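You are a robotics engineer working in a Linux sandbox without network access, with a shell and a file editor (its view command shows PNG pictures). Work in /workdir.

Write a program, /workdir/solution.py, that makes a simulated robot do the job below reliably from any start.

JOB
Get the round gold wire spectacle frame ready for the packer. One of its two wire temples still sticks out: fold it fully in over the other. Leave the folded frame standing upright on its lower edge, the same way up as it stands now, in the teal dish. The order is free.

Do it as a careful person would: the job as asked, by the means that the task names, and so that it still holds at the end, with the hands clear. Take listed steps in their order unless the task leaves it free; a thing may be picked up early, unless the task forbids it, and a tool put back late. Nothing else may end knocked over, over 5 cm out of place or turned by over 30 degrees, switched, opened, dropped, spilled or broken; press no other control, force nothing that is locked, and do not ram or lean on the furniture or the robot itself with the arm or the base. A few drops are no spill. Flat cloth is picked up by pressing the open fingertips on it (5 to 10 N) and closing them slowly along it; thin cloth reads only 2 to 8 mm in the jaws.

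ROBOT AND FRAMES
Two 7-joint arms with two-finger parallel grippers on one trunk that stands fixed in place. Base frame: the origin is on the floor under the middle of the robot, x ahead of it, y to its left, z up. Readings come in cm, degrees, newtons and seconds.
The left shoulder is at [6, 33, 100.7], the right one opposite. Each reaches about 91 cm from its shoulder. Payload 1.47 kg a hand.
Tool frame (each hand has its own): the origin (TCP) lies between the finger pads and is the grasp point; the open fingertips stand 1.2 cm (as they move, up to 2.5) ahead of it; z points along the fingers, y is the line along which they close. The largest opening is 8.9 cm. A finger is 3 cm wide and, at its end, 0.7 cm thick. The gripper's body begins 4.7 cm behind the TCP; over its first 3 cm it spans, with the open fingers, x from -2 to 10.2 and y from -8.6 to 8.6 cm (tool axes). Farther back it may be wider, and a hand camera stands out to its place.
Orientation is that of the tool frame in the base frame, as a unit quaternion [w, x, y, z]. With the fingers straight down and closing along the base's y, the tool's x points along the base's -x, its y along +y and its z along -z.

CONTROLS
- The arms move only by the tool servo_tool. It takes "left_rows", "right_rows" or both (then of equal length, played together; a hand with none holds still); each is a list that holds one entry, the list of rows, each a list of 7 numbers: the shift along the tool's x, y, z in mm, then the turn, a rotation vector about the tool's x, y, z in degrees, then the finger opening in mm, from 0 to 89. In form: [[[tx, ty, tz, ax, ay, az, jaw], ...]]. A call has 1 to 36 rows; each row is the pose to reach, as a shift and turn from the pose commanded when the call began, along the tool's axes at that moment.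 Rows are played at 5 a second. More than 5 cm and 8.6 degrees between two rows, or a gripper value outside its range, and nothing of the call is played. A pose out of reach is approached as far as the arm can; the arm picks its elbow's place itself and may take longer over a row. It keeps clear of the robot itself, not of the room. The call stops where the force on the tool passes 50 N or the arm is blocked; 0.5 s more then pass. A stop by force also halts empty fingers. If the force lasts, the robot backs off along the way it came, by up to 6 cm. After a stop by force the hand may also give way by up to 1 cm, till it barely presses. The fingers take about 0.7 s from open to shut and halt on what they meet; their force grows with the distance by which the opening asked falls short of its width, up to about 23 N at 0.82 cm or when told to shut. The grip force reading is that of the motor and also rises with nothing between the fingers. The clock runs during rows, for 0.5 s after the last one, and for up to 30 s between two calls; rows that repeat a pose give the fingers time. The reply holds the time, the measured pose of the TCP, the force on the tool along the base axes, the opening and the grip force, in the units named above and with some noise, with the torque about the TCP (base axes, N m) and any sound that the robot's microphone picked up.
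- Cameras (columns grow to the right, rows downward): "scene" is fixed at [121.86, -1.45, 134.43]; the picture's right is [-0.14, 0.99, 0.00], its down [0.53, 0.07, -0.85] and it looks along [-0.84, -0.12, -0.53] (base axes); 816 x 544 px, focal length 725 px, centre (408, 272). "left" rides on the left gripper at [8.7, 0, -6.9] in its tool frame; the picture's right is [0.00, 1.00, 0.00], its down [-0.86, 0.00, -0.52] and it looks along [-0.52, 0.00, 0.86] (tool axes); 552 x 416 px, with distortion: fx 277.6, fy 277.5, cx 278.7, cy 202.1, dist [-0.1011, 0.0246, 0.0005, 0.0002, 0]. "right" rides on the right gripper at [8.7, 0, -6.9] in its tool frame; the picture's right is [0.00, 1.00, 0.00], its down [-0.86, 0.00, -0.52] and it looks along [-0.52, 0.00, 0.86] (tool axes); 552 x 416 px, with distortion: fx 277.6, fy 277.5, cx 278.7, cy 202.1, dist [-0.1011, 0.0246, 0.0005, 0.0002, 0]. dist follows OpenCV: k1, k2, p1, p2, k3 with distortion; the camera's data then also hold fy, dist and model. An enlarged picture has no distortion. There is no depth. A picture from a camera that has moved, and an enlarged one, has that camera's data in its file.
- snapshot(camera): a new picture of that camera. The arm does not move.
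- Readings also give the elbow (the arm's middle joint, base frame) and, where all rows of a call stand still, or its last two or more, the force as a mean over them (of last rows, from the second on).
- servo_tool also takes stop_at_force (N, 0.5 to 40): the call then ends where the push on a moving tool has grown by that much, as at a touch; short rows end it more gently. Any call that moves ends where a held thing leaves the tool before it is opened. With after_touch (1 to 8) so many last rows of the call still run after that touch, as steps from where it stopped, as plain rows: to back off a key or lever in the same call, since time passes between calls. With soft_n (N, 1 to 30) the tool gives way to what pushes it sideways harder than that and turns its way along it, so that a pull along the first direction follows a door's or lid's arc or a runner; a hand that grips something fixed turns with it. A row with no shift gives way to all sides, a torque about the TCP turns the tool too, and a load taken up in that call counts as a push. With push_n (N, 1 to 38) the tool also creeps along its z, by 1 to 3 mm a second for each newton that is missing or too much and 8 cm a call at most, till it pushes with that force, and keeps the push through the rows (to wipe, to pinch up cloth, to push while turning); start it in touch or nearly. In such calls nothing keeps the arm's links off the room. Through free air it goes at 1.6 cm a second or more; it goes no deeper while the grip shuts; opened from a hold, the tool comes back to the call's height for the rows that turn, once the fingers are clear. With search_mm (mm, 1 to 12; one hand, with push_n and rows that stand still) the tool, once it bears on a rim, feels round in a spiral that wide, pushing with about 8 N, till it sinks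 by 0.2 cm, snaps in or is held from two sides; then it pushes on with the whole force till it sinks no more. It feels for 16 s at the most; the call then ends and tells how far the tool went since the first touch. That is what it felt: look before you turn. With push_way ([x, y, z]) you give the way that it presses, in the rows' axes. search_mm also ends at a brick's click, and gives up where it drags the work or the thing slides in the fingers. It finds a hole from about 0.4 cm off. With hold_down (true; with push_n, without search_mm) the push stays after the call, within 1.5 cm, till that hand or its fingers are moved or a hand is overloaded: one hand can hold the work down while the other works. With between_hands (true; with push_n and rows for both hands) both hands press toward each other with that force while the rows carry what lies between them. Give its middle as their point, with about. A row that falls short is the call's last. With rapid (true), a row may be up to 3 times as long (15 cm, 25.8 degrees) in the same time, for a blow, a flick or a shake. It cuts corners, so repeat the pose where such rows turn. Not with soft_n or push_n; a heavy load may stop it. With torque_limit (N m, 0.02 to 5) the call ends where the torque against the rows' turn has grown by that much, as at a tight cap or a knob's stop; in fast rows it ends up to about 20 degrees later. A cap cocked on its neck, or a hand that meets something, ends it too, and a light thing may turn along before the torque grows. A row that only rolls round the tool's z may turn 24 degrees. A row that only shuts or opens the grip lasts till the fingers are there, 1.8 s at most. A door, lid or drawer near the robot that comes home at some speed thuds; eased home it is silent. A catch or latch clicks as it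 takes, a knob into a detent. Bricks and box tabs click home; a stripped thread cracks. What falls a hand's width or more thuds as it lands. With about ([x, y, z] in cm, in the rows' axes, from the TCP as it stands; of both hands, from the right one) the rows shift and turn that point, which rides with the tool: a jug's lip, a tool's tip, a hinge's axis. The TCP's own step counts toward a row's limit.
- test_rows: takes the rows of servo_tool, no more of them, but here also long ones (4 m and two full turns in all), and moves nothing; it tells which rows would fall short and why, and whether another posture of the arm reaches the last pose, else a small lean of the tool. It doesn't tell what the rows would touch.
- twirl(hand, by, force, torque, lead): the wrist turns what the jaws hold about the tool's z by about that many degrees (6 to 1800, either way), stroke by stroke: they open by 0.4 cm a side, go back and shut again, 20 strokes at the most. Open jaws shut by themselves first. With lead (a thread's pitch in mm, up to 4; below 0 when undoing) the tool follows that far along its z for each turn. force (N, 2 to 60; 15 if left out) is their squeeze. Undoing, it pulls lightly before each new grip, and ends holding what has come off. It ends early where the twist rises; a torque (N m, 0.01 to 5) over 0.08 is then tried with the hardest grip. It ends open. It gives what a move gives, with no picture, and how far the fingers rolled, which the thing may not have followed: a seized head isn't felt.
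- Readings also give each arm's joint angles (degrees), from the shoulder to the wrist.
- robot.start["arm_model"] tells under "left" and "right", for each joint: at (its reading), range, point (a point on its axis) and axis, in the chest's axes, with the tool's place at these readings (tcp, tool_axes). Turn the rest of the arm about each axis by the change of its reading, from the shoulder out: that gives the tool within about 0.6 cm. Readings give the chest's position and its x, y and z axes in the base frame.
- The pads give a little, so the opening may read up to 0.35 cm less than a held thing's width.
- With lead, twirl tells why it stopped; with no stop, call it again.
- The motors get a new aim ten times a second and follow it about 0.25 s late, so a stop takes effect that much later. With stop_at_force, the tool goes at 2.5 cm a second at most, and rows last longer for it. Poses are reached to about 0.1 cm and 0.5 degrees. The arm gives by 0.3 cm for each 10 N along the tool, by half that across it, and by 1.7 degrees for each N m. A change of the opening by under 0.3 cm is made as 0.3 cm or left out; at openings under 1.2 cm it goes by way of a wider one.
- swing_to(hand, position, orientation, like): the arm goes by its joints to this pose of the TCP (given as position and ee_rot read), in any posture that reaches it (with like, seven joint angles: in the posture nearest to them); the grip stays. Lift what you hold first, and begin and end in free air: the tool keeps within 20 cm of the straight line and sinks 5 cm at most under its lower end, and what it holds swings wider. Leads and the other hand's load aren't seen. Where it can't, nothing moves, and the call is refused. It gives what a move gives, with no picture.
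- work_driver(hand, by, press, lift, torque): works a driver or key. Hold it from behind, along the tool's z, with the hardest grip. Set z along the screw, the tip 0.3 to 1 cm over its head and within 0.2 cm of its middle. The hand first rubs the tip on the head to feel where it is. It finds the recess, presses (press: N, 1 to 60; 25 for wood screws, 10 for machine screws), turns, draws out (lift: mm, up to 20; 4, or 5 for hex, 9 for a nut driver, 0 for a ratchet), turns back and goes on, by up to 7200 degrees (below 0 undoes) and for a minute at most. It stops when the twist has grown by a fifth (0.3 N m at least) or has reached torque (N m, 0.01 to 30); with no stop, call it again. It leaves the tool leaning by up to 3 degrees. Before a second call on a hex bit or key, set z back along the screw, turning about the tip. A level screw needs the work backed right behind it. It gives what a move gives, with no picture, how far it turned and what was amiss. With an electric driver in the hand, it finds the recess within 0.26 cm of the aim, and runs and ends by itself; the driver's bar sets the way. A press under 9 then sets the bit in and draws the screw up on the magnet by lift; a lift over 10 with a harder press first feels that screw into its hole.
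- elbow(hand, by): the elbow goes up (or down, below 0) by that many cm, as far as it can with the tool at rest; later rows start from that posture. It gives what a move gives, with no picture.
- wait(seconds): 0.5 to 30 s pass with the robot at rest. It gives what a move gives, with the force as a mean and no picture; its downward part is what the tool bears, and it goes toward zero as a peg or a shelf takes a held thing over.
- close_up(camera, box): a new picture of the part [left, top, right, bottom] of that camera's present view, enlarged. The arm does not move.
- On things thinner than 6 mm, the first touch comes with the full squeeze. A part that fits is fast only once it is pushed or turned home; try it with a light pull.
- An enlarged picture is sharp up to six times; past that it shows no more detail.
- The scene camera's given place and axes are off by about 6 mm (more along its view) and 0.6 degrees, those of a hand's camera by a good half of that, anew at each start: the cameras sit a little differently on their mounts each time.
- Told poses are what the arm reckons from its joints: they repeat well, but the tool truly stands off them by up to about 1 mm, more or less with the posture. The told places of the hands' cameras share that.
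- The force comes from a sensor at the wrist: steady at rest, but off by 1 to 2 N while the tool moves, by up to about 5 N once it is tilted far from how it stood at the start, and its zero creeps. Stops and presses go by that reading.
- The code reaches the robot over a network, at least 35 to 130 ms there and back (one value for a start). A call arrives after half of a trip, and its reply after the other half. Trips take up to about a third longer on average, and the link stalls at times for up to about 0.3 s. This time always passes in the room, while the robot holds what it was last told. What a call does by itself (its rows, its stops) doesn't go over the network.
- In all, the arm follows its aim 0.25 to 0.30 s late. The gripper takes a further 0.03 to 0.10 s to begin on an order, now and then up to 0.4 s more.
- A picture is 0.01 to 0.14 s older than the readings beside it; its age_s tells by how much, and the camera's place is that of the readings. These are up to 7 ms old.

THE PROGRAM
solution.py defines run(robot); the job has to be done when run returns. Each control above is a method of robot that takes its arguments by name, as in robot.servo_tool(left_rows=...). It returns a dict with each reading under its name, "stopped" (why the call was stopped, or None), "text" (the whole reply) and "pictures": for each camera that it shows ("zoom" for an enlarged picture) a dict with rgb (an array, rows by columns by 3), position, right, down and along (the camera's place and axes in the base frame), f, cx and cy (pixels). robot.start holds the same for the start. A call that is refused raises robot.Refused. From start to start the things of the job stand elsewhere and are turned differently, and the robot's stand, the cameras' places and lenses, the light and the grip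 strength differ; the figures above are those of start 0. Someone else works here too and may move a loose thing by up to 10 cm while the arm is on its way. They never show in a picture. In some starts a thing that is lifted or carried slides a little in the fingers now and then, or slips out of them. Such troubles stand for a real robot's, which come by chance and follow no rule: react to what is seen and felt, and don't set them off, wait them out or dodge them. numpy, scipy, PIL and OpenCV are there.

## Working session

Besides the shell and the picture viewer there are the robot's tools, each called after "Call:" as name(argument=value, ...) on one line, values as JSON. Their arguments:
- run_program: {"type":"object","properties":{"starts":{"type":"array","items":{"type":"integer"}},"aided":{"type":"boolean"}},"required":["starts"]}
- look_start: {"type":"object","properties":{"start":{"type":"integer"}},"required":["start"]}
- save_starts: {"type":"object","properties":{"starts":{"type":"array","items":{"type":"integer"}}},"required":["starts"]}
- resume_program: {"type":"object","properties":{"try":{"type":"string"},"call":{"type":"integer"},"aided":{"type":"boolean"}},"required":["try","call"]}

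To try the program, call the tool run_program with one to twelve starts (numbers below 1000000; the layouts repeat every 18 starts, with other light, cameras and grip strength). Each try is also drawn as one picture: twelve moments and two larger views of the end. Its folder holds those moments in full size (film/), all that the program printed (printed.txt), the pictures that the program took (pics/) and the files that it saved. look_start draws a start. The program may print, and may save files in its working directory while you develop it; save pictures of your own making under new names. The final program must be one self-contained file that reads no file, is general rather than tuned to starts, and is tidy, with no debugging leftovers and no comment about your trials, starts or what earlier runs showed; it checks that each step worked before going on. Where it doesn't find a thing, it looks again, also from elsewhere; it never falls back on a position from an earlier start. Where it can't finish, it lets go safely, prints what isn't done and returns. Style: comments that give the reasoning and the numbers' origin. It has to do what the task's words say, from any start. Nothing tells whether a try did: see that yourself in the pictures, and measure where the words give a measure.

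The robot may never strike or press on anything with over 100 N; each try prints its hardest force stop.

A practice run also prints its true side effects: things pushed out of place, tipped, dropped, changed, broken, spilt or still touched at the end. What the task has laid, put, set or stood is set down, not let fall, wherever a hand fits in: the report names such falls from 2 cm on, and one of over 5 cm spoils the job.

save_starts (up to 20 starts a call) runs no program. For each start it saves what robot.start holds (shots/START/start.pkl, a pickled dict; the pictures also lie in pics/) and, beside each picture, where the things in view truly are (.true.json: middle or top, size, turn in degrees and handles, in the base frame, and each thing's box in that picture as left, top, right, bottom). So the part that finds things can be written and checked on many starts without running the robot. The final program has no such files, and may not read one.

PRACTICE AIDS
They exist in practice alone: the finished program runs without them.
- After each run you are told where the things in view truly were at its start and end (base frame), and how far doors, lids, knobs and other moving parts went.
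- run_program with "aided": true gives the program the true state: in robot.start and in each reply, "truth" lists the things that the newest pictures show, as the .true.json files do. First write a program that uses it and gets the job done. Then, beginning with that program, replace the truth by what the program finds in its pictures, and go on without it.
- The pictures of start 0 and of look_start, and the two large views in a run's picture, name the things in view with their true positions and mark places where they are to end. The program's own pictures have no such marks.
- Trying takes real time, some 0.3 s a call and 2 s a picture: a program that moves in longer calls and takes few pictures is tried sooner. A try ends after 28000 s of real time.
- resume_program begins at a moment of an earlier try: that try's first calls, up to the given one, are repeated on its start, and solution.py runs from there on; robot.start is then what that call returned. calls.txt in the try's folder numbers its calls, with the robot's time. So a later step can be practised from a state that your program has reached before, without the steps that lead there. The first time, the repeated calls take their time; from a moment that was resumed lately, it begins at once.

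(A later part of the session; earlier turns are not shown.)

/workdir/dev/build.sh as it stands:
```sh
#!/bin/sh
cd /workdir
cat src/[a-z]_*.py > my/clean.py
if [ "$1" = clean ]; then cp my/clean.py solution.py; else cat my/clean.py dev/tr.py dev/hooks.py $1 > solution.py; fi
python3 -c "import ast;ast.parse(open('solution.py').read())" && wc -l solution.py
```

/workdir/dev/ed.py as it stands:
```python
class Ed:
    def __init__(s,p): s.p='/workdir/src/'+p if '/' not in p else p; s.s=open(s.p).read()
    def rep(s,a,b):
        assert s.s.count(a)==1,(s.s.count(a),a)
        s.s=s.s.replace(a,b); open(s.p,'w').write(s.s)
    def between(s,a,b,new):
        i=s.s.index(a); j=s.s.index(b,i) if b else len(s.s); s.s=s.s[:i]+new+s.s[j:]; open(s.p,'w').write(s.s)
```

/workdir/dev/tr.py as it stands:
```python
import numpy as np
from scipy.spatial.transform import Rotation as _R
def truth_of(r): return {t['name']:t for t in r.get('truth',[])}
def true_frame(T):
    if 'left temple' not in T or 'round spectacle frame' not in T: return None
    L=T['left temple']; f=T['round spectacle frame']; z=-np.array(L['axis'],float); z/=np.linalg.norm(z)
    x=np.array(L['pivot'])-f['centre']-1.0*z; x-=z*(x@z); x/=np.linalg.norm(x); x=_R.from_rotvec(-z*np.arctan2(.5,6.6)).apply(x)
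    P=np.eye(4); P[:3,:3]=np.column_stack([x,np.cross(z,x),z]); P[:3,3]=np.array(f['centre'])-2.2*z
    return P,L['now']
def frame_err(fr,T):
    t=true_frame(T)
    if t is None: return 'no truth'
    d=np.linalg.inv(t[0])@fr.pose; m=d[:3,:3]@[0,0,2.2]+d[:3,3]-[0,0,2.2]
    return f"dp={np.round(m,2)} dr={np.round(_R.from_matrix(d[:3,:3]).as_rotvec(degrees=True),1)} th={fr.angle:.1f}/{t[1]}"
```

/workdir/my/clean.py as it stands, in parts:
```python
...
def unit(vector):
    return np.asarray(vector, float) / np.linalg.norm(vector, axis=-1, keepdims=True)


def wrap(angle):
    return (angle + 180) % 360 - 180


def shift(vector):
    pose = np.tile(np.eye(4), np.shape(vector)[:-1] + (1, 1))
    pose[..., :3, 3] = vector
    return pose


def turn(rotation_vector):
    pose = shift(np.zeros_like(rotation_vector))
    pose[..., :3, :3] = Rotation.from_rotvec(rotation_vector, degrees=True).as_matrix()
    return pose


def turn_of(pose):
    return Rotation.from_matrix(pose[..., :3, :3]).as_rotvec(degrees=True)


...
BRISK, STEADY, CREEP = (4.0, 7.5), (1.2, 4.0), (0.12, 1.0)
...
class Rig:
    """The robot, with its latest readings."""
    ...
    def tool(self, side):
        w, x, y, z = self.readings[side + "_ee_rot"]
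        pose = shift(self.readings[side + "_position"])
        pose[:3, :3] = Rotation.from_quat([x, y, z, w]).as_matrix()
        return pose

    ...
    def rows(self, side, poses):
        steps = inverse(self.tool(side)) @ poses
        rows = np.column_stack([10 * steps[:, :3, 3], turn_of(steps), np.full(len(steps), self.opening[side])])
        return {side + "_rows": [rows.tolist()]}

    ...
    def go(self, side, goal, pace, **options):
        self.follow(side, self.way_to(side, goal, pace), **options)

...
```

View /workdir/runs/024_start24667/film.png

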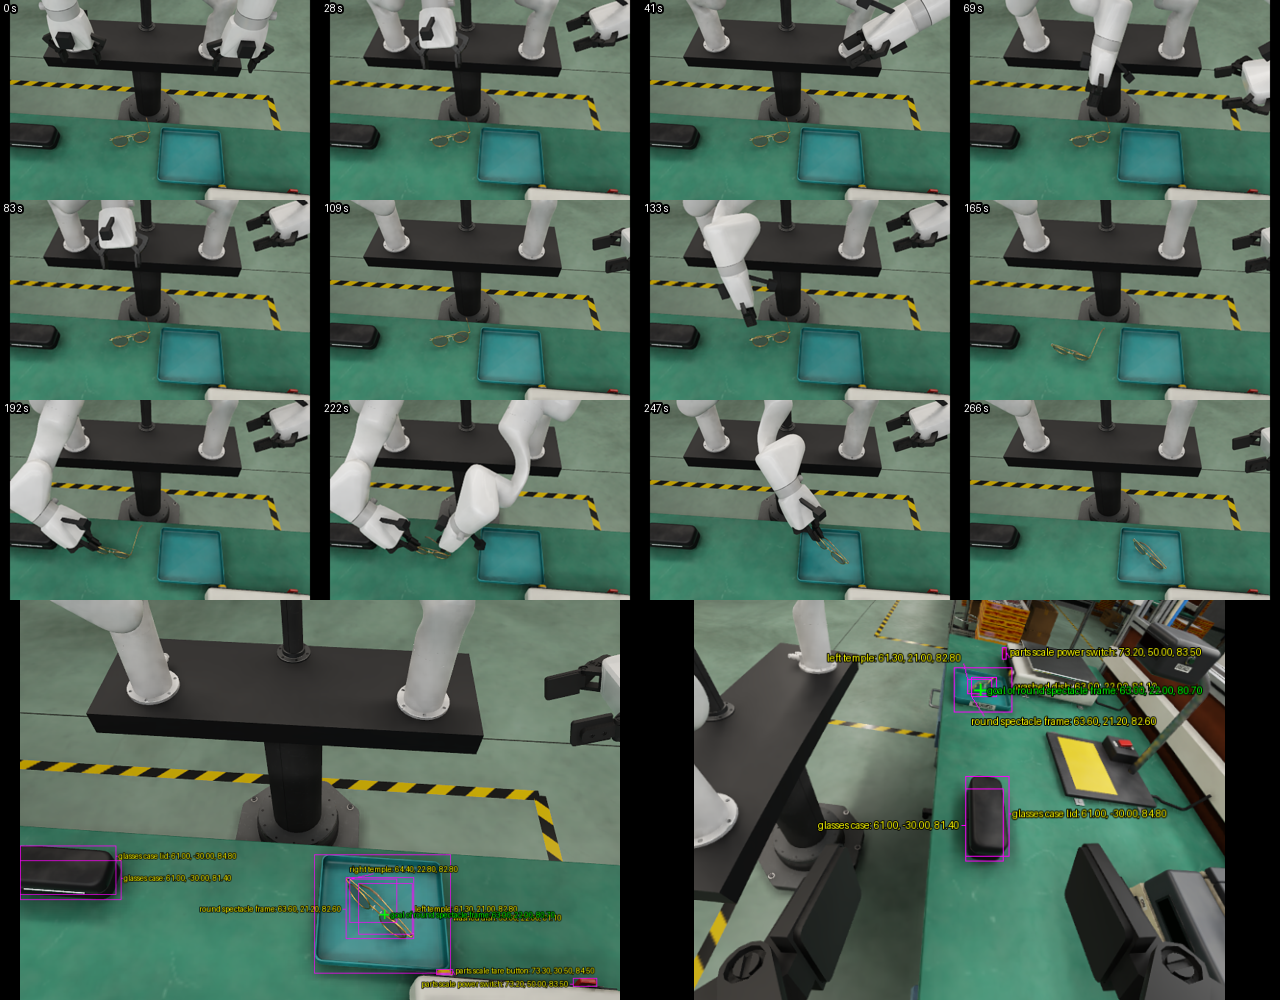

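```bash
cd /workdir; cat dev/hooks.py; cat runs/024_start24667/calls.txt | awk '{printf "%s:%s:%s ", $1,$2,$4}' | fold -w 200; echo; grep -l "cannot go on" runs/*/printed.txt
```

```text
# ======================= development hooks =======================
import pickle,time,traceback
np.set_printoptions(suppress=True,linewidth=200)
_L=open('log.txt','w'); _S={'r':None,'n':0,'truth':{},'job':None}
def log(*a): print(f"[{_S['r']['time'] if _S['r'] else 0:6.1f} #{_S['n']}]",*a,file=_L,flush=True)
class Proxy:
    def __init__(s,r): s._r=r; s.start=r.start; s.Refused=r.Refused; _S['r']=r.start; _S['truth']=truth_of(r.start)
    def __getattr__(s,name):
        def call(**kw):
            try: r=getattr(s._r,name)(**kw)
            except s._r.Refused as e: log('REFUSED',name,e); raise
            _S['n']+=1
            if 'time' in r: _S['r']=r
            T=truth_of(r); old=true_frame(_S['truth']); _S['truth']={**_S['truth'],**T}; _S['fresh']=T
            if name=='test_rows' and 'fall short' in r['text']: log('  test_rows',r['text'][:200])
            if r.get('pictures'): pickle.dump({'pictures':r['pictures'],'truth':r.get('truth')},open(f"p{_S['n']:03d}.pkl",'wb'))
            if name in('servo_tool','swing_to','elbow'):
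                h=kw.get('hand') or ('left' if 'left_rows' in kw else 'right'); t=true_frame(T); j=_S['job']; rel=''
                if t is not None:
                    rel=f"fr={np.round(t[0][:3,3],1)} yaw={heading_of(t[0]):.0f} tilt={tilt_of(t[0]):.0f} th={t[1]}"
                    if j.grasp:
                        w,x,y,z=r[j.grasp.side+'_ee_rot']; P=shift(r[j.grasp.side+'_position']); P[:3,:3]=Rotation.from_quat([x,y,z,w]).as_matrix()
                        G=inverse(t[0])@P; rel+=f" tip={np.round(carried(G,TIP*Z)[0],1)} z={np.round(G[:3,2],2)}"
                log(f"  {h[0]} n={len(kw[h+'_rows'][0]) if name=='servo_tool' else name} {r[h+'_position']} w={r[h+'_grip_width']} F={np.linalg.norm(r[h+'_contact_force']):.0f} q={' '.join(str(round(a)) for a in r[h+'_joint angles'])} {rel}",('STOP '+r['stopped'][:20]+r['stopped'][32:70]) if r['stopped'] else '',r.get('sound',''))
            return r
        return call
def gs(g): return f"{g.side} lens{np.sign(g.tool[0,3]):+.0f} tilt{np.degrees(np.arctan2(-g.tool[0,2],-g.tool[2,2])):.0f} flip{np.sign(g.tool[0,0]):+.0f} open{g.opening:.0f} c{g.cost:.1f} {g.pushes}"
def _wrap(cls,name,after=None):
    f=getattr(cls,name)
    def g(self,*a,**k):
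        if not after: log(name.upper())
        try: r=f(self,*a,**k)
        except Setback as e:
            if name in('work','survey'): log('SETBACK',e)
            raise
        if after: log(name.upper(),after(self,r))
        return r
    setattr(cls,name,g)
for n in('work','take','grip','hand_over','bring_over_bench','carry','lower','fold','bring_over_dish','release','let_go'): _wrap(Job,n)
def _dish(j):
    d=_S['truth'].get('washed dish'); return d and np.round(j.bench.dish[:3,3]+[0,0,1.1]-d['centre'],1)
_wrap(Job,'survey',lambda j,r:f"dish err {_dish(j)} todo {still_to_do(j.fit.frame,j.bench.dish)} th={j.fit.frame.angle:.1f} tilt={tilt_of(j.fit.frame.pose):.1f}")
_wrap(Job,'choose',lambda j,p:f"{gs(p.grasp)} folds={p.folds} taker={p.taker and gs(p.taker)} stops={len(p.stops)} to {np.round(p.stops[-1][:3,3],1)} yaw {heading_of(p.stops[-1]):.0f}")
_wrap(Fit,'is_good',lambda f,r:f"{r} {frame_err(f.frame,_S['truth'])} {[(s.view.camera[0],)+tuple(np.round(f.agreement(s),2).tolist()) for s in f.sights]}")
_wrap(Bench,'put_dish',lambda b,r:f"{np.round(b.dish[:3,3],1)} {heading_of(b.dish):.0f}")
def run(robot):
    j=_S['job']=Job(Proxy(robot))
    try: j.run()
    except Exception: log(traceback.format_exc()); raise
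    finally:
        t=true_frame(_S['truth']); d=_S['truth'].get('washed dish')
        if t and d: log('END',f"th={t[1]} tilt={tilt_of(t[0]):.1f} off={np.round(t[0][:3,3]-d['centre']+[0,0,1.1],1)}")
1:4.8:servo_tool 2:9.6:servo_tool 3:9.7:snapshot 4:9.8:snapshot 5:9.8:snapshot 6:10.2:close_up 7:10.3:close_up 8:10.4:close_up 9:12.1:servo_tool 10:13.7:servo_tool 11:14.7:servo_tool 12:18.9:servo_too
l 13:19.0:snapshot 14:19.1:close_up 15:28.2:test_rows 16:33.8:servo_tool 17:33.9:test_rows 18:35.9:servo_tool 19:37.5:servo_tool 20:41.1:servo_tool 21:41.1:snapshot 22:41.2:snapshot 23:41.3:snapshot 2
4:41.7:close_up 25:41.8:close_up 26:41.9:close_up 27:44.3:servo_tool 28:48.7:servo_tool 29:48.8:snapshot 30:48.9:close_up 31:57.9:test_rows 32:63.5:servo_tool 33:63.6:test_rows 34:65.6:servo_tool 35:6
6.6:servo_tool 36:68.2:servo_tool 37:69.2:servo_tool 38:70.4:servo_tool 39:74.3:servo_tool 40:75.3:servo_tool 41:75.4:snapshot 42:75.5:snapshot 43:75.6:snapshot 44:76.0:close_up 45:76.1:close_up 46:76
.2:close_up 47:78.8:servo_tool 48:83.0:servo_tool 49:83.1:snapshot 50:83.2:close_up 51:93.1:test_rows 52:98.7:servo_tool 53:98.8:test_rows 54:100.8:servo_tool 55:101.8:servo_tool 56:103.3:servo_tool 5
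7:104.3:servo_tool 58:108.4:servo_tool 59:108.5:snapshot 60:108.6:snapshot 61:108.7:snapshot 62:109.1:close_up 63:109.2:close_up 64:109.2:close_up 65:111.4:servo_tool 66:116.0:servo_tool 67:116.1:snap
shot 68:116.2:close_up 69:125.6:test_rows 70:130.8:servo_tool 71:130.9:test_rows 72:131.0:snapshot 73:131.1:close_up 74:132.7:servo_tool 75:136.3:servo_tool 76:138.5:servo_tool 77:143.9:servo_tool 78:
144.0:snapshot 79:144.1:snapshot 80:144.1:snapshot 81:144.2:close_up 82:144.3:close_up 83:144.5:close_up 84:146.5:servo_tool 85:149.8:servo_tool 86:151.4:servo_tool 87:154.3:servo_tool 88:155.4:servo_
tool 89:156.9:servo_tool 90:157.8:servo_tool 91:161.0:servo_tool 92:162.0:servo_tool 93:165.3:swing_to 94:166.3:servo_tool 95:166.3:snapshot 96:166.4:snapshot 97:166.5:snapshot 98:166.9:close_up 99:16
7.1:close_up 100:167.2:close_up 101:169.4:servo_tool 102:174.0:servo_tool 103:174.1:snapshot 104:174.2:close_up 105:181.2:test_rows 106:184.6:servo_tool 107:184.7:test_rows 108:184.8:snapshot 109:184.
9:close_up 110:185.9:servo_tool 111:189.5:servo_tool 112:191.5:servo_tool 113:191.6:snapshot 114:191.7:snapshot 115:191.8:snapshot 116:193.0:servo_tool 117:194.2:servo_tool 118:195.2:servo_tool 119:20
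2.8:servo_tool 120:203.8:servo_tool 121:205.4:servo_tool 122:208.7:swing_to 123:210.2:servo_tool 124:210.3:snapshot 125:210.4:snapshot 126:210.5:snapshot 127:210.6:close_up 128:210.7:close_up 129:210.
8:close_up 130:212.5:servo_tool 131:213.5:servo_tool 132:217.1:servo_tool 133:222.1:servo_tool 134:225.7:servo_tool 135:226.7:servo_tool 136:228.6:servo_tool 137:230.4:servo_tool 138:230.5:snapshot 13
9:230.6:snapshot 140:230.7:snapshot 141:230.8:close_up 142:230.9:close_up 143:231.0:close_up 144:238.7:servo_tool 145:239.9:servo_tool 146:239.9:snapshot 147:240.0:snapshot 148:240.1:snapshot 149:240.
4:test_rows 150:246.4:servo_tool 151:246.5:snapshot 152:246.6:snapshot 153:246.7:snapshot 154:246.8:close_up 155:246.9:close_up 156:247.0:close_up 157:247.2:snapshot 158:247.2:snapshot 159:247.3:snaps
hot 160:249.4:servo_tool 161:252.7:servo_tool 162:253.9:servo_tool 163:256.9:servo_tool 164:257.9:servo_tool 165:259.3:servo_tool 166:260.3:servo_tool 167:265.1:servo_tool 168:265.1:snapshot 169:265.2
:snapshot 170:265.3:snapshot 171:265.7:close_up 172:265.8:close_up 173:265.9:close_up 
runs/024_start24667/printed.txt
```

```bash
cd /workdir; cp solution.py my/solution_run024.py; sed -i "s/r\['text'\]\[:200\]/r['text'][:700]/" dev/hooks.py; dev/build.sh
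```

```text
1376 solution.py
```

Call:
run_program(starts=[24667])

```text
start 24667: the program ran to its end; ended at 185 s after 132 calls; force stops 0; side effects: none; picture: runs/025_start24667/film.png
truly, at the start (base frame, cm): left temple middle [49.5, 6.5, 78.4], turned to 89.8 degrees (shut 8.0, open 90.0); round spectacle frame middle [59.0, 2.3, 82.0], turned 107.0 degrees; washed dish middle [63.0, 22.0, 81.1], turned 0.0 degrees; right temple middle [58.1, 3.9, 82.0], turned to 0.0 degrees (shut 0.0, open 90.0); glasses case lid middle [61.0, -30.0, 84.8], turned to -0.0 degrees (shut 0.0, open 100.0); glasses case middle [61.0, -30.0, 81.4], turned -90.0 degrees; parts scale tare button middle [73.3, 30.5, 84.5], slid to -0.0 (shut 0.0, open 0.4); parts scale power switch middle [73.2, 50.0, 83.5], turned to -0.0 degrees (shut 0.0, open 20.0); white inner box middle [59.0, 25.8, 64.8], turned -90.0 degrees; white inner box middle [59.0, 44.2, 64.8], turned -90.0 degrees; packing bench left drawer middle [67.0, 35.0, 64.8], slid to 0.0 (shut 0.0, open 34.0)
truly, at the end (base frame, cm): left temple middle [61.5, 20.1, 82.8], turned to 8.0 degrees (shut 8.0, open 90.0); round spectacle frame middle [63.6, 21.1, 82.6], turned 69.0 degrees; washed dish middle [63.0, 22.0, 81.1], turned 0.0 degrees; glasses case lid middle [61.0, -30.0, 84.8], turned to -0.0 degrees (shut 0.0, open 100.0); right temple middle [63.8, 22.9, 82.8], turned to 0.0 degrees (shut 0.0, open 90.0); glasses case middle [61.0, -30.0, 81.4], turned -90.0 degrees; parts scale tare button middle [73.3, 30.5, 84.5], slid to -0.0 (shut 0.0, open 0.4)
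truly, parts that move: left temple turns from 8 (shut) to 90 (open) degrees: 89.8 at the start, 8 to 90 on the way, 8 at the end; right temple turns from 0 (shut) to 90 (open) degrees: 0 at the start, 0 to 0 on the way, 0 at the end; glasses case lid turns from 0 (shut) to 100 (open) degrees: -0 at the start, -0 to -0 on the way, -0 at the end; parts scale tare button slides from 0 (shut) to 4 (open) mm: -0 at the start, -0 to -0 on the way, -0 at the end; parts scale power switch turns from 0 (shut) to 20 (open) degrees: -0 at the start, -0 to -0 on the way, -0 at the end; packing bench left drawer slides from 0 (shut) to 340 (open) mm: 0 at the start, 0 to 0 on the way, 0 at the end; label printer power switch turns from 0 (shut) to 20 (open) degrees: -0 at the start, -0 to -0 on the way, -0 at the end; label printer print button slides from 0 (shut) to 4 (open) mm: -0 at the start, -0 to -0 on the way, -0 at the end
Setback: the arm cannot go on from the posture that it has come in
Done: the folded frame stands upright in the dish.
```

```bash
cd /workdir; cut -c1-900 runs/025_start24667/log.txt | grep -v IS_GOOD | head -60; grep -h "CHOOSE" runs/0*_start{7,25,43,61,313,8126,9143}/log.txt 2>/dev/null | cut -c1-170
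```

```text
[   4.8 #1]   l n=21 [53.27, 30.09, 111.17] w=8.89 F=0 q=33 10 -62 103 63 104 -127   
[   9.6 #2]   r n=21 [53.3, -46.09, 111.18] w=8.89 F=0 q=-10 28 -42 78 65 125 -134   
[   9.6 #5] PUT_DISH [63.2 21.6 79.8] -0
[   9.6 #8] SURVEY dish err None todo ['the temple is not folded in', 'the frame is not in the dish', 'the frame is not upright'] th=89.5 tilt=27.1
[   9.6 #8] WORK
[  12.1 #9]   l n=2 [53.28, 30.06, 111.17] w=8.89 F=0 q=33 10 -62 103 63 104 -127   
[  13.7 #10]   l n=5 [40.21, 36.01, 111.11] w=8.89 F=0 q=28 -23 -57 122 38 96 -121   
[  14.7 #11]   l n=2 [40.35, 36.0, 111.23] w=8.89 F=1 q=28 -23 -58 121 38 96 -121   
[  18.9 #12]   r n=18 [45.85, -0.16, 102.92] w=8.89 F=0 q=-30 -40 70 135 31 26 27   
[  18.9 #14] PUT_DISH [63.  21.6 80.2] -0
[  18.9 #14] PUT_DISH [63.  21.6 80.2] -0
[  18.9 #15] CHOOSE right lens-1 tilt25 flip+1 open31 c0.3 [] folds=False taker=None stops=5 to [55.6  0.  84.2] yaw -75
[  18.9 #15] TAKE
[  33.5 #16]   r n=25 [55.08, 1.13, 90.21] w=8.89 F=0 q=-85 -36 121 108 -4 39 -53   
[  33.5 #17]   test_rows right hand would fall short: row 36 (row 36: joint 3, 7 at its end (1 is at the shoulder); short by 0.1 cm and 87.0 degrees; another posture of the arm reaches the last pose)
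[  33.5 #17] SETBACK the arm cannot go on from the posture that it has come in
[  33.5 #17] LET_GO
[  35.6 #18]   r n=7 [51.56, 2.95, 95.98] w=8.89 F=0 q=-75 -31 114 107 -7 48 -51   
[  37.4 #19]   l n=5 [48.03, 23.79, 111.3] w=8.89 F=0 q=32 -22 -38 125 43 71 -117   
[  40.8 #20]   r n=13 [48.01, -39.92, 111.26] w=8.89 F=1 q=-22 -2 -14 108 48 99 -137   
[  40.8 #23] PUT_DISH [63.  21.5 80.2] -1
[  40.8 #26] SURVEY dish err None todo ['the temple is not folded in', 'the frame is not in the dish', 'the frame is not upright'] th=89.4 tilt=27.1
[  40.8 #26] WORK
[  43.9 #27]   l n=5 [40.31, 36.03, 111.2] w=8.89 F=1 q=28 -23 -57 121 38 96 -121   
[  48.3 #28]   r n=19 [45.96, -0.12, 103.46] w=8.89 F=0 q=-39 -57 72 131 56 40 10   
[  48.3 #30] PUT_DISH [62.9 21.6 80.4] -1
[  48.3 #30] PUT_DISH [62.9 21.6 80.4] -1
[  48.3 #31] CHOOSE right lens-1 tilt-15 flip+1 open31 c0.1 [] folds=False taker=None stops=4 to [64.5 -3.  84.4] yaw 75
[  48.3 #31] TAKE
[  61.9 #32]   r n=22 [56.81, -5.53, 90.68] w=8.89 F=0 q=-102 -18 128 122 60 28 -130   
[  61.9 #35] GRIP
[  63.2 #36]   r n=2 [56.61, -5.28, 90.41] w=3.08 F=0 q=-102 -18 128 122 61 28 -130   
[  66.8 #37]   r n=7 [59.0, -2.64, 84.47] w=3.08 F=0 q=-111 -31 137 114 74 28 -138   
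[  69.0 #38]   r n=6 [58.99, -2.64, 84.47] w=1.05 F=0 q=-111 -31 137 114 74 28 -138   
[  69.0 #38] CARRY
[  74.5 #39]   r n=25 [63.22, -7.6, 89.21] w=1.05 F=0 q=-118 -42 125 91 52 64 -84   
[  74.5 #45] LOWER
[  77.0 #46]   r n=4 [63.19, -7.6, 86.52] w=1.05 F=0 q=-119 -44 126 91 54 64 -84   
[  80.6 #47]   r n=25 [63.33, -7.59, 85.15] w=1.05 F=1 q=-120 -46 127 91 55 63 -85  STOP stopped in row 15 (rthe force on the tool changed by as mu 
[  80.6 #47] RELEASE
[  82.1 #48]   r n=2 [63.26, -7.58, 85.15] w=1.4 F=0 q=-120 -45 127 92 55 63 -85   
[  85.1 #49]   r n=12 [62.91, -9.18, 91.97] w=1.4 F=0 q=-118 -40 122 90 50 69 -83   
[  86.7 #50]   l n=5 [48.06, 23.77, 111.33] w=8.89 F=0 q=32 -22 -38 125 44 71 -117   
[  89.7 #51]   r n=11 [48.09, -39.84, 111.27] w=8.89 F=1 q=-119 38 105 111 18 79 -112   
[  89.7 #54] PUT_DISH [63.2 21.5 80.5] 178
[  89.7 #57] SURVEY dish err None todo ['the temple is not folded in', 'the frame is not in the dish'] th=89.9 tilt=0.8
[  89.7 #57] WORK
[  92.7 #58]   l n=5 [40.36, 36.11, 111.12] w=8.89 F=0 q=27 -22 -57 121 39 97 -122   
[  97.1 #59]   r n=19 [49.02, -4.7, 103.65] w=8.89 F=0 q=-138 15 176 137 -62 25 91   
[  97.1 #61] PUT_DISH [63.  21.7 80.3] -1
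[  97.1 #61] PUT_DISH [63.  21.7 80.3] -1
[  97.1 #62] CHOOSE right lens-1 tilt-45 flip+1 open30 c5.7 [(20, 1), (30, 1), (37, 1)] folds=True taker=None stops=4 to [67.5 -3.  84.3] yaw 90
[  97.1 #62] TAKE
[ 106.6 #63]   r n=14 [61.72, -13.82, 89.52] w=8.89 F=1 q=-60 67 80 115 -39 34 -48   
[ 106.6 #66] GRIP
[ 107.9 #67]   r n=2 [61.73, -13.8, 89.68] w=2.97 F=1 q=-60 66 80 115 -39 34 -47   
[ 111.5 #68]   r n=7 [62.81, -8.98, 84.73] w=2.97 F=1 q=-49 69 73 111 -44 27 -43   
[ 113.5 #69]   r n=6 [62.81, -8.99, 84.73] w=0.91 F=1 q=-49 69 73 111 -44 27 -43   
[ 113.5 #69] CARRY
[ 116.1 #70]   r n=10 [67.35, -9.03, 88.75] w=0.91 F=1 q=-41 75 79 88 -35 52 -62   
[  19.5 #15] CHOOSE right lens-1 tilt-25 flip+1 open31 c0.7 [] folds=False stops=4 to [67.4  0.  82.9] yaw 90
[  75.6 #53] CHOOSE right lens-1 tilt-35 flip+1 open30 c1.0 [(37, 1)] folds=True stops=4 to [67.7  0.  82.7] yaw 90
[ 141.1 #97] CHOOSE right lens-1 tilt-35 flip+1 open30 c1.0 [(37, 1)] folds=False stops=4 to [62.1 22.2 82.7] yaw 70
[  19.6 #15] CHOOSE right lens-1 tilt-15 flip+1 open31 c0.1 [] folds=False taker=None stops=4 to [64.5 -3.  84.6] yaw 75
[  61.6 #42] CHOOSE left lens+1 tilt16 flip-1 open58 c0.0 [] folds=False taker=right lens-1 tilt-15 flip-1 open31 c0.0 [] stops=4 to [65.2  4.3 94.9] yaw 165
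[ 117.5 #80] CHOOSE right lens-1 tilt-14 flip-1 open31 c0.0 [] folds=False taker=None stops=3 to [ 67.1 -12.   84.2] yaw 90
[ 157.9 #108] CHOOSE right lens-1 tilt-15 flip+1 open31 c0.1 [] folds=False taker=None stops=4 to [64.  -3.  84.6] yaw 75
[ 206.4 #144] CHOOSE right lens-1 tilt-45 flip+1 open30 c2.7 [(20, 1), (30, 1), (37, 1)] folds=True taker=None stops=1 to [63.8 -3.1 80.5] yaw 78
[ 264.8 #185] CHOOSE right lens-1 tilt-44 flip+1 open30 c2.7 [(20, 1), (30, 1), (37, 1)] folds=False taker=None stops=4 to [63.3 21.6 84.6] yaw 68
[  17.6 #13] CHOOSE right lens-1 tilt-15 flip+1 open31 c0.1 [] folds=False taker=None stops=4 to [64.5 -3.  83.9] yaw 75
[  73.2 #50] CHOOSE right lens-1 tilt-45 flip+1 open30 c2.7 [(20, 1), (30, 1), (37, 1)] folds=True taker=None stops=1 to [64.4 -3.  79.8] yaw 76
[ 132.3 #91] CHOOSE right lens-1 tilt-44 flip+1 open30 c2.7 [(20, 1), (30, 1), (37, 1)] folds=False taker=None stops=4 to [63.  22.  83.8] yaw 79
[  19.1 #15] CHOOSE right lens-1 tilt-15 flip+1 open31 c0.0 [] folds=False taker=None stops=4 to [ 55.6 -18.   83. ] yaw -75
[  74.8 #53] CHOOSE left lens-1 tilt-35 flip+1 open30 c1.0 [(37, 1)] folds=True taker=None stops=1 to [ 55.4 -17.9  79.8] yaw -73
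[ 136.4 #92] CHOOSE left lens-1 tilt-35 flip+1 open30 c1.0 [(37, 1)] folds=False taker=None stops=4 to [62.2  6.5 83. ] yaw -69
[  17.2 #13] CHOOSE right lens+1 tilt5 flip-1 open58 c0.2 [] folds=False taker=left lens-1 tilt-15 flip+1 open31 c0.0 [] stops=3 to [ 59.4 -13.3  88.3] yaw -60
[  70.0 #50] CHOOSE left lens-1 tilt-15 flip+1 open31 c0.0 [] folds=False taker=None stops=4 to [ 60.6 -11.9  83.3] yaw -58
[ 101.7 #78] CHOOSE left lens-1 tilt-45 flip+1 open30 c2.7 [(20, 1), (30, 1), (37, 1)] folds=True taker=None stops=4 to [ 60.6 -12.   83.2] yaw -90
[ 169.2 #124] CHOOSE left lens-1 tilt-46 flip+1 open30 c2.7 [(20, 1), (30, 1), (37, 1)] folds=False taker=None stops=4 to [68.1  8.5 82.9] yaw -72
```

```bash
cd /workdir; grep -h "REFUSED" runs/*/log.txt | cut -c1-200 | sort | uniq -c | head; grep -h "test_rows right\|test_rows left" runs/0{1[1-9],2}*/log.txt | cut -c17-190 | head -30
cat my/clean.py > solution.py; cat >> solution.py <<'EOF'


def run(robot):
    rig = Rig(robot)
    rig.go("right", shift([-4, -5, 12]) @ rig.tool("right"), BRISK)
    print(rig.readings["right_joint angles"])
    for sign in (1, -1):
        a = sign * np.linspace(5.8, 203, 35)
        for name, ang in (("wrapped", wrap(a)), ("unwrapped", a)):
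            rows = [[0, 0, 0, 0, 0, float(v), 89] for v in ang]
            print(sign, name, robot.test_rows(right_rows=[rows])["text"][:260])
    for name, f in (("wrapped", wrap), ("unwrapped", lambda v: v)):
        for sign in (1, -1):
            rows = [[0, 0, 0, 0, 0, float(v), 89] for v in f(sign * np.linspace(5.8, 203, 35))]
            try:
                r = robot.servo_tool(right_rows=[rows])
                print("servo", name, sign, r["right_joint angles"], r["stopped"], r["time"])
            except robot.Refused as e:
                print("servo", name, sign, "refused", e)
EOF
```

```text
est_rows left hand would fall short: row 14, 15, 16, 17, 18, 19 (row 14: the arm would meet the other arm; short by 0.8 cm and 1.0 degrees; another posture of the arm reaches
est_rows left hand would fall short: row 14, 15, 16, 17, 18, 19, 20 (row 14: the arm would meet the other arm; short by 0.8 cm and 1.0 degrees; another posture of the arm rea
est_rows left hand would fall short: row 14, 15, 16, 17, 18, 19 (row 14: the arm would meet the other arm; short by 0.8 cm and 1.0 degrees; another posture of the arm reaches
est_rows left hand would fall short: row 14, 15, 16, 17, 18, 19, 20 (row 14: the arm would meet the other arm; short by 0.8 cm and 1.0 degrees; another posture of the arm rea
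test_rows left hand would fall short: row 19, 20, 21, 22, 23, 24, 25, 26, 27, 28, 29, 30 (row 19: the arm would meet the other arm; short by 2.3 cm and 5.0 degrees; another p
test_rows left hand would fall short: row 19, 20, 21, 22, 23, 24, 25, 26, 27, 28, 29, 30 (row 19: the arm would meet the other arm; short by 2.3 cm and 5.0 degrees; another p
test_rows left hand would fall short: row 19, 20, 21, 22, 23, 24, 25, 26, 27, 28, 29, 30 (row 19: the arm would meet the other arm; short by 2.3 cm and 5.0 degrees; another p
test_rows left hand would fall short: row 19, 20, 21, 22, 23, 24, 25, 26, 27, 28, 29, 30, 31 (row 19: the arm would meet the other arm; short by 2.3 cm and 5.0 degrees; anoth
test_rows left hand would fall short: row 17, 18, 19, 20, 21, 22, 23, 24, 25, 26, 27, 28, 29, 30, 31, 32, 33 (row 17: the arm would meet the other arm; short by 1.6 cm and 3.
est_rows left hand would fall short: row 14, 15, 16, 17, 18, 19, 20 (row 14: the arm would meet the other arm; short by 0.8 cm and 1.0 degrees; another posture of the arm rea
est_rows left hand would fall short: row 14, 15, 16, 17, 18, 19, 20 (row 14: the arm would meet the other arm; short by 0.8 cm and 1.0 degrees; another posture of the arm rea
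est_rows left hand would fall short: row 14, 15, 16, 17, 18, 19, 20 (row 14: the arm would meet the other arm; short by 0.8 cm and 1.0 degrees; another posture of the arm rea
est_rows left hand would fall short: row 14, 15, 16, 17, 18, 19, 20, 21, 22, 23, 24, 25 (row 14: the arm would meet the other arm; short by 0.8 cm and 1.0 degrees; another po
test_rows left hand would fall short: row 16, 17, 18, 19 (row 16: the arm would meet the other arm; short by 2.4 cm and 4.0 degrees; another posture of the arm reaches the la
test_rows left hand would fall short: row 16, 17, 18, 19 (row 16: the arm would meet the other arm; short by 2.4 cm and 4.0 degrees; another posture of the arm reaches the la
test_rows left hand would fall short: row 16, 17, 18, 19 (row 16: the arm would meet the other arm; short by 2.4 cm and 4.0 degrees; another posture of the arm reaches the la
test_rows left hand would fall short: row 16, 17, 18, 19 (row 16: the arm would meet the other arm; short by 2.4 cm and 4.0 degrees; another posture of the arm reaches the la
test_rows left hand would fall short: row 16, 17, 18, 19 (row 16: the arm would meet the other arm; short by 2.4 cm and 4.0 degrees; another posture of the arm reaches the la
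test_rows left hand would fall short: row 16, 17, 18, 19 (row 16: the arm would meet the other arm; short by 2.4 cm and 4.0 degrees; another posture of the arm reaches the la
test_rows left hand would fall short: row 16, 17, 18, 19 (row 16: the arm would meet the other arm; short by 2.4 cm and 4.0 degrees; another posture of the arm reaches the la
test_rows left hand would fall short: row 16, 17, 18, 19 (row 16: the arm would meet the other arm; short by 2.4 cm and 4.0 degrees; another posture of the arm reaches the la
test_rows left hand would fall short: row 16, 17, 18, 19 (row 16: the arm would meet the other arm; short by 2.4 cm and 4.0 degrees; another posture of the arm reaches the la
test_rows left hand would fall short: row 16, 17, 18, 19 (row 16: the arm would meet the other arm; short by 2.4 cm and 4.0 degrees; another posture of the arm reaches the la
test_rows left hand would fall short: row 16, 17, 18, 19 (row 16: the arm would meet the other arm; short by 2.4 cm and 4.0 degrees; another posture of the arm reaches the la
test_rows left hand would fall short: row 16, 17, 18, 19 (row 16: the arm would meet the other arm; short by 2.4 cm and 4.0 degrees; another posture of the arm reaches the la
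test_rows left hand would fall short: row 16, 17, 18, 19 (row 16: the arm would meet the other arm; short by 2.4 cm and 4.0 degrees; another posture of the arm reaches the la
test_rows left hand would fall short: row 16, 17, 18, 19 (row 16: the arm would meet the other arm; short by 2.4 cm and 4.0 degrees; another posture of the arm reaches the la
test_rows left hand would fall short: row 16, 17, 18, 19 (row 16: the arm would meet the other arm; short by 2.4 cm and 4.0 degrees; another posture of the arm reaches the la
test_rows left hand would fall short: row 17, 18, 19, 20, 21 (row 17: the arm would meet the other arm; short by 2.3 cm and 3.0 degrees; another posture of the arm reaches th
test_rows left hand would fall short: row 17, 18, 19, 20, 21 (row 17: the arm would meet the other arm; short by 2.3 cm and 3.0 degrees; another posture of the arm reaches th
```

Call:
resume_program(try="025_start24667", call=16)

```text
start 24667: the program ran to its end; ended at 66 s after 9 calls; force stops 0; side effects: none; picture: runs/026_start24667/film.png
truly, at the start (base frame, cm): left temple middle [49.5, 6.5, 78.4], turned to 89.8 degrees (shut 8.0, open 90.0); round spectacle frame middle [59.0, 2.3, 82.0], turned 107.0 degrees; washed dish middle [63.0, 22.0, 81.1], turned 0.0 degrees; right temple middle [58.1, 3.9, 82.0], turned to 0.0 degrees (shut 0.0, open 90.0); glasses case lid middle [61.0, -30.0, 84.8], turned to -0.0 degrees (shut 0.0, open 100.0); glasses case middle [61.0, -30.0, 81.4], turned -90.0 degrees; parts scale tare button middle [73.3, 30.5, 84.5], slid to -0.0 (shut 0.0, open 0.4); parts scale power switch middle [73.2, 50.0, 83.5], turned to -0.0 degrees (shut 0.0, open 20.0); white inner box middle [59.0, 25.8, 64.8],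 turned -90.0 degrees; white inner box middle [59.0, 44.2, 64.8], turned -90.0 degrees; packing bench left drawer middle [67.0, 35.0, 64.8], slid to 0.0 (shut 0.0, open 34.0)
truly, at the end (base frame, cm): left temple middle [49.5, 6.5, 78.4], turned to 89.8 degrees (shut 8.0, open 90.0); round spectacle frame middle [59.0, 2.3, 82.0], turned 107.0 degrees; washed dish middle [63.0, 22.0, 81.1], turned 0.0 degrees; right temple middle [58.1, 3.9, 82.0], turned to 0.0 degrees (shut 0.0, open 90.0); glasses case lid middle [61.0, -30.0, 84.8], turned to -0.0 degrees (shut 0.0, open 100.0); glasses case middle [61.0, -30.0, 81.4], turned -90.0 degrees; parts scale tare button middle [73.3, 30.5, 84.5], slid to -0.0 (shut 0.0, open 0.4)
truly, parts that move: left temple turns from 8 (shut) to 90 (open) degrees: 89.8 at the start, 89.8 to 89.8 on the way, 89.8 at the end; right temple turns from 0 (shut) to 90 (open) degrees: 0 at the start, 0 to 0 on the way, 0 at the end; glasses case lid turns from 0 (shut) to 100 (open) degrees: -0 at the start, -0 to -0 on the way, -0 at the end; parts scale tare button slides from 0 (shut) to 4 (open) mm: -0 at the start, -0 to -0 on the way, -0 at the end; parts scale power switch turns from 0 (shut) to 20 (open) degrees: -0 at the start, -0 to -0 on the way, -0 at the end; packing bench left drawer slides from 0 (shut) to 340 (open) mm: 0 at the start, 0 to 0 on the way, 0 at the end
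[-56.4, -17.0, 93.8, 113.9, -18.6, 51.8, -50.8]
1 wrapped right hand would fall short: row 32, 33, 34, 35 (row 32: joint 7 at its end (1 is at the shoulder); short by 0.0 cm and 38.0 degrees; another posture of the arm reaches the last pose)
1 unwrapped every row is in reach
-1 wrapped right hand would fall short: row 25, 26, 27, 28, 29, 30, 31, 32 (row 25: joint 7 at its end (1 is at the shoulder); short by 0.0 cm and 8.0 degrees; another posture of the arm reaches the last pose)
-1 unwrapped right hand would fall short: row 25, 26, 27, 28, 29, 30, 31, 32, 33, 34, 35 (row 25: joint 7 at its end (1 is at the shoulder); short by 0.0 cm and 8.0 degrees; another posture of the arm reaches the last pose)
servo wrapped 1 [-61.7, -63.6, 77.6, 111.7, 42.1, 61.5, 110.6] None 43.0
servo wrapped -1 [-56.4, -16.1, 94.3, 113.8, -20.0, 52.0, -49.6] None 50.6
servo unwrapped 1 [-61.9, -63.4, 77.7, 111.5, 41.7, 61.5, 111.0] None 58.2
servo unwrapped -1 [-56.3, -15.8, 94.3, 114.0, -20.3, 51.9, -49.6] None 65.8
```

```bash
cd /workdir; grep -c "test_rows right\|test_rows left" runs/0{1[1-9],2}*/log.txt | grep -v ":0"; dev/edit <<'EOF'
from ed import Ed
e=Ed('d_arms.py')
e.rep('''        rows = np.column_stack([10 * steps[:, :3, 3], turn_of(steps), np.full(len(steps), self.opening[side])])
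''','''        turns = turn_of(steps)
        # Past half a turn a rotation vector flips round, which would read as a turn all the way back.
        flipped = np.cumsum(np.linalg.norm(np.diff(turns, axis=0, prepend=turns[:1]), axis=1) > 180) % 2 == 1
        turns[flipped] -= 360 * unit(turns[flipped])
        rows = np.column_stack([10 * steps[:, :3, 3], turns, np.full(len(steps), self.opening[side])])
''')
EOF
dev/build.sh; python3 - <<'EOF'
import sys; sys.path.insert(0,'/workdir/my')
from clean import *
class R: start={'left_grip_width':8.9,'right_grip_width':8.9,'right_ee_rot':[0,0,1,0],'right_position':[50,-20,100]}
rig=Rig(R); t=rig.tool('right')
for poses in (turn(np.arange(0,250,7.5)[:,None]*unit([.1,.2,1]))@t, t[None], np.array([t,t])):
    rows=np.array(rig.rows('right',poses)['right_rows'][0])
    print(np.abs(t@shift(rows[:,:3]/10)@turn(rows[:,3:6])-poses).max(), np.linalg.norm(rows[:,3:6],axis=1).round()[-12:])
EOF
```

```text
runs/011_start41/log.txt:4
runs/017_start57/log.txt:5
runs/017_start59/log.txt:4
runs/019_start55/log.txt:150
runs/020_start275/log.txt:5
runs/022_start55/log.txt:9
runs/025_start24667/log.txt:1
1380 solution.py
7.105427357601002e-15 [165. 172. 180. 187. 195. 202. 210. 217. 225. 232. 240. 247.]
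0.0 [0.]
0.0 [0. 0.]
```

```bash
cd /workdir; for r in 020_start275 022_start55 017_start57 017_start59 011_start41; do echo == $r; grep -E "test_rows|CHOOSE|SETBACK" runs/$r/log.txt | sed -E 's/row [0-9, ]+\(//' | cut -c1-170; done; grep -E "test_rows" runs/019_start55/log.txt | sed -E 's/.*\(row [0-9]+: //; s/;.*//' | sort | uniq -c
```

```text
== 020_start275
[  21.0 #17]   test_rows left hand would fall short: row 14: the arm would meet the other arm; short by 0.8 cm and 1.0 degrees; another posture of the arm reaches the las
[  21.0 #18]   test_rows left hand would fall short: row 14: the arm would meet the other arm; short by 0.8 cm and 1.0 degrees; another posture of the arm reaches the las
[  21.0 #19]   test_rows left hand would fall short: row 14: the arm would meet the other arm; short by 0.8 cm and 1.0 degrees; another posture of the arm reaches the las
[  21.0 #20]   test_rows left hand would fall short: row 14: the arm would meet the other arm; short by 0.8 cm and 1.0 degrees; another posture of the arm reaches the las
[  21.0 #21]   test_rows left hand would fall short: row 14: the arm would meet the other arm; short by 0.8 cm and 1.0 degrees; another posture of the arm reaches the las
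[  21.0 #22] CHOOSE left lens-1 tilt-45 flip+1 open30 c2.7 [(20, 1), (30, 1), (37, 1)] folds=True taker=None stops=4 to [ 55. -18.  84.] yaw -75
[  98.1 #77] CHOOSE left lens-1 tilt-44 flip+1 open30 c2.7 [(20, 1), (30, 1), (37, 1)] folds=False taker=None stops=4 to [51.9 11.8 83.9] yaw -71
== 022_start55
[ 202.3 #13] CHOOSE left lens+1 tilt-83 flip+1 open58 c3.9 [] folds=False taker=right lens-1 tilt-15 flip+1 open31 c0.0 [] stops=3 to [68.9 28.6 84.9] yaw 0
[ 266.9 #53] CHOOSE right lens-1 tilt-15 flip+1 open31 c0.0 [] folds=False taker=None stops=3 to [ 71.  -12.   83.6] yaw -15
[ 300.6 #78]   test_rows left hand would fall short: row 16: the arm would meet the other arm; short by 3.7 cm and 6.0 degrees; another posture of the arm reaches the las
[ 300.6 #79]   test_rows left hand would fall short: row 15: the arm would meet the other arm; short by 1.5 cm and 2.0 degrees; another posture of the arm reaches the las
[ 300.6 #80]   test_rows left hand would fall short: row 16: the arm would meet the other arm; short by 3.7 cm and 6.0 degrees; another posture of the arm reaches the las
[ 300.6 #81]   test_rows left hand would fall short: row 15: the arm would meet the other arm; short by 1.5 cm and 2.0 degrees; another posture of the arm reaches the las
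[ 300.6 #82]   test_rows left hand would fall short: row 15: the arm would meet the other arm; short by 1.5 cm and 2.0 degrees; another posture of the arm reaches the las
[ 300.6 #83]   test_rows left hand would fall short: row 16: the arm would meet the other arm; short by 3.7 cm and 6.0 degrees; another posture of the arm reaches the las
[ 300.6 #84]   test_rows left hand would fall short: row 16: the arm would meet the other arm; short by 3.7 cm and 6.0 degrees; another posture of the arm reaches the las
[ 300.6 #85]   test_rows left hand would fall short: row 15: the arm would meet the other arm; short by 1.5 cm and 2.0 degrees; another posture of the arm reaches the las
[ 300.6 #86]   test_rows left hand would fall short: row 16: the arm would meet the other arm; short by 3.7 cm and 6.0 degrees; another posture of the arm reaches the las
[ 300.6 #87] CHOOSE right lens-1 tilt-35 flip+1 open30 c1.0 [(37, 1)] folds=False taker=None stops=4 to [73.2 11.9 83.7] yaw 30
== 017_start57
[  19.1 #15] CHOOSE right lens-1 tilt-35 flip+1 open30 c1.0 [(37, 1)] folds=True taker=None stops=4 to [67.9 -6.  83.7] yaw 90
[  81.3 #63] CHOOSE right lens-1 tilt-37 flip+1 open30 c1.0 [(37, 1)] folds=False taker=None stops=4 to [62.2 16.3 83.7] yaw 79
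[  90.9 #67] SETBACK the frame is not in the fingers
[ 106.0 #81] CHOOSE left lens+1 tilt-13 flip+1 open58 c1.9 [] folds=False taker=right lens-1 tilt-15 flip+1 open31 c0.0 [] stops=4 to [ 58.1 -10.5  83.6] yaw 15
[ 161.6 #118] CHOOSE right lens-1 tilt-15 flip+1 open31 c0.0 [] folds=False taker=None stops=4 to [ 58.6 -11.7  83.5] yaw 17
[ 188.6 #142]   test_rows left hand would fall short: row 19: the arm would meet the other arm; short by 2.3 cm and 5.0 degrees; another posture of the arm reaches the la
[ 188.6 #143]   test_rows left hand would fall short: row 19: the arm would meet the other arm; short by 2.3 cm and 5.0 degrees; another posture of the arm reaches the la
[ 188.6 #144]   test_rows left hand would fall short: row 19: the arm would meet the other arm; short by 2.3 cm and 5.0 degrees; another posture of the arm reaches the la
[ 188.6 #145]   test_rows left hand would fall short: row 19: the arm would meet the other arm; short by 2.3 cm and 5.0 degrees; another posture of the arm reaches the la
[ 188.6 #146]   test_rows left hand would fall short: row 17: the arm would meet the other arm; short by 1.6 cm and 3.0 degrees; another posture of the ar
[ 188.6 #147] CHOOSE right lens-1 tilt-25 flip+1 open31 c0.3 [] folds=False taker=None stops=4 to [63.1 16.2 83.6] yaw 19
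== 017_start59
[  21.2 #17]   test_rows left hand would fall short: row 14: the arm would meet the other arm; short by 0.8 cm and 1.0 degrees; another posture of the arm reaches the las
[  21.2 #18]   test_rows left hand would fall short: row 14: the arm would meet the other arm; short by 0.8 cm and 1.0 degrees; another posture of the arm reaches the las
[  21.2 #19]   test_rows left hand would fall short: row 14: the arm would meet the other arm; short by 0.8 cm and 1.0 degrees; another posture of the arm reaches the las
[  21.2 #20]   test_rows left hand would fall short: row 14: the arm would meet the other arm; short by 0.8 cm and 1.0 degrees; another posture of the arm reaches the las
[  21.2 #21] CHOOSE left lens-1 tilt-45 flip+1 open30 c2.7 [(20, 1), (30, 1), (37, 1)] folds=True taker=None stops=4 to [ 55.  -18.   83.5] yaw -75
[ 100.6 #76] CHOOSE left lens-1 tilt-43 flip+1 open30 c2.7 [(20, 1), (30, 1), (37, 1)] folds=False taker=None stops=4 to [51.7 11.4 83.5] yaw -71
[ 108.6 #80] SETBACK the frame is not in the fingers
[ 128.2 #100] CHOOSE right lens+1 tilt17 flip-1 open58 c1.9 [] folds=False taker=left lens-1 tilt-15 flip-1 open31 c0.0 [] stops=3 to [50.1 -7.1 83.7] yaw -135
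[ 188.0 #143] CHOOSE left lens-1 tilt-15 flip-1 open31 c0.0 [] folds=False taker=None stops=4 to [49.  -6.1 83.6] yaw -135
[ 226.7 #175] CHOOSE left lens-1 tilt-25 flip-1 open31 c0.4 [(20, 1), (30, 1)] folds=False taker=None stops=5 to [52.3 11.8 83.6] yaw -100
== 011_start41
[  21.9 #17]   test_rows left hand would fall short: row 14: the arm would meet the other arm; short by 0.8 cm and 1.0 degrees; another posture of the arm reaches the las
[  21.9 #18]   test_rows left hand would fall short: row 14: the arm would meet the other arm; short by 0.8 cm and 1.0 degrees; another posture of the arm reaches the las
[  21.9 #19]   test_rows left hand would fall short: row 14: the arm would meet the other arm; short by 0.8 cm and 1.0 degrees; another posture of the arm reaches the las
[  21.9 #20]   test_rows left hand would fall short: row 14: the arm would meet the other arm; short by 0.8 cm and 1.0 degrees; another posture of the arm reaches the las
[  21.9 #21] CHOOSE left lens-1 tilt-45 flip+1 open30 c2.7 [(20, 1), (30, 1), (37, 1)] folds=True stops=4 to [ 55.  -21.   82.9] yaw -75
[ 100.5 #72] CHOOSE left lens-1 tilt-45 flip+1 open30 c2.7 [(20, 1), (30, 1), (37, 1)] folds=False stops=4 to [52.8 11.8 82.8] yaw -71
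    150 the arm would meet the other arm
```

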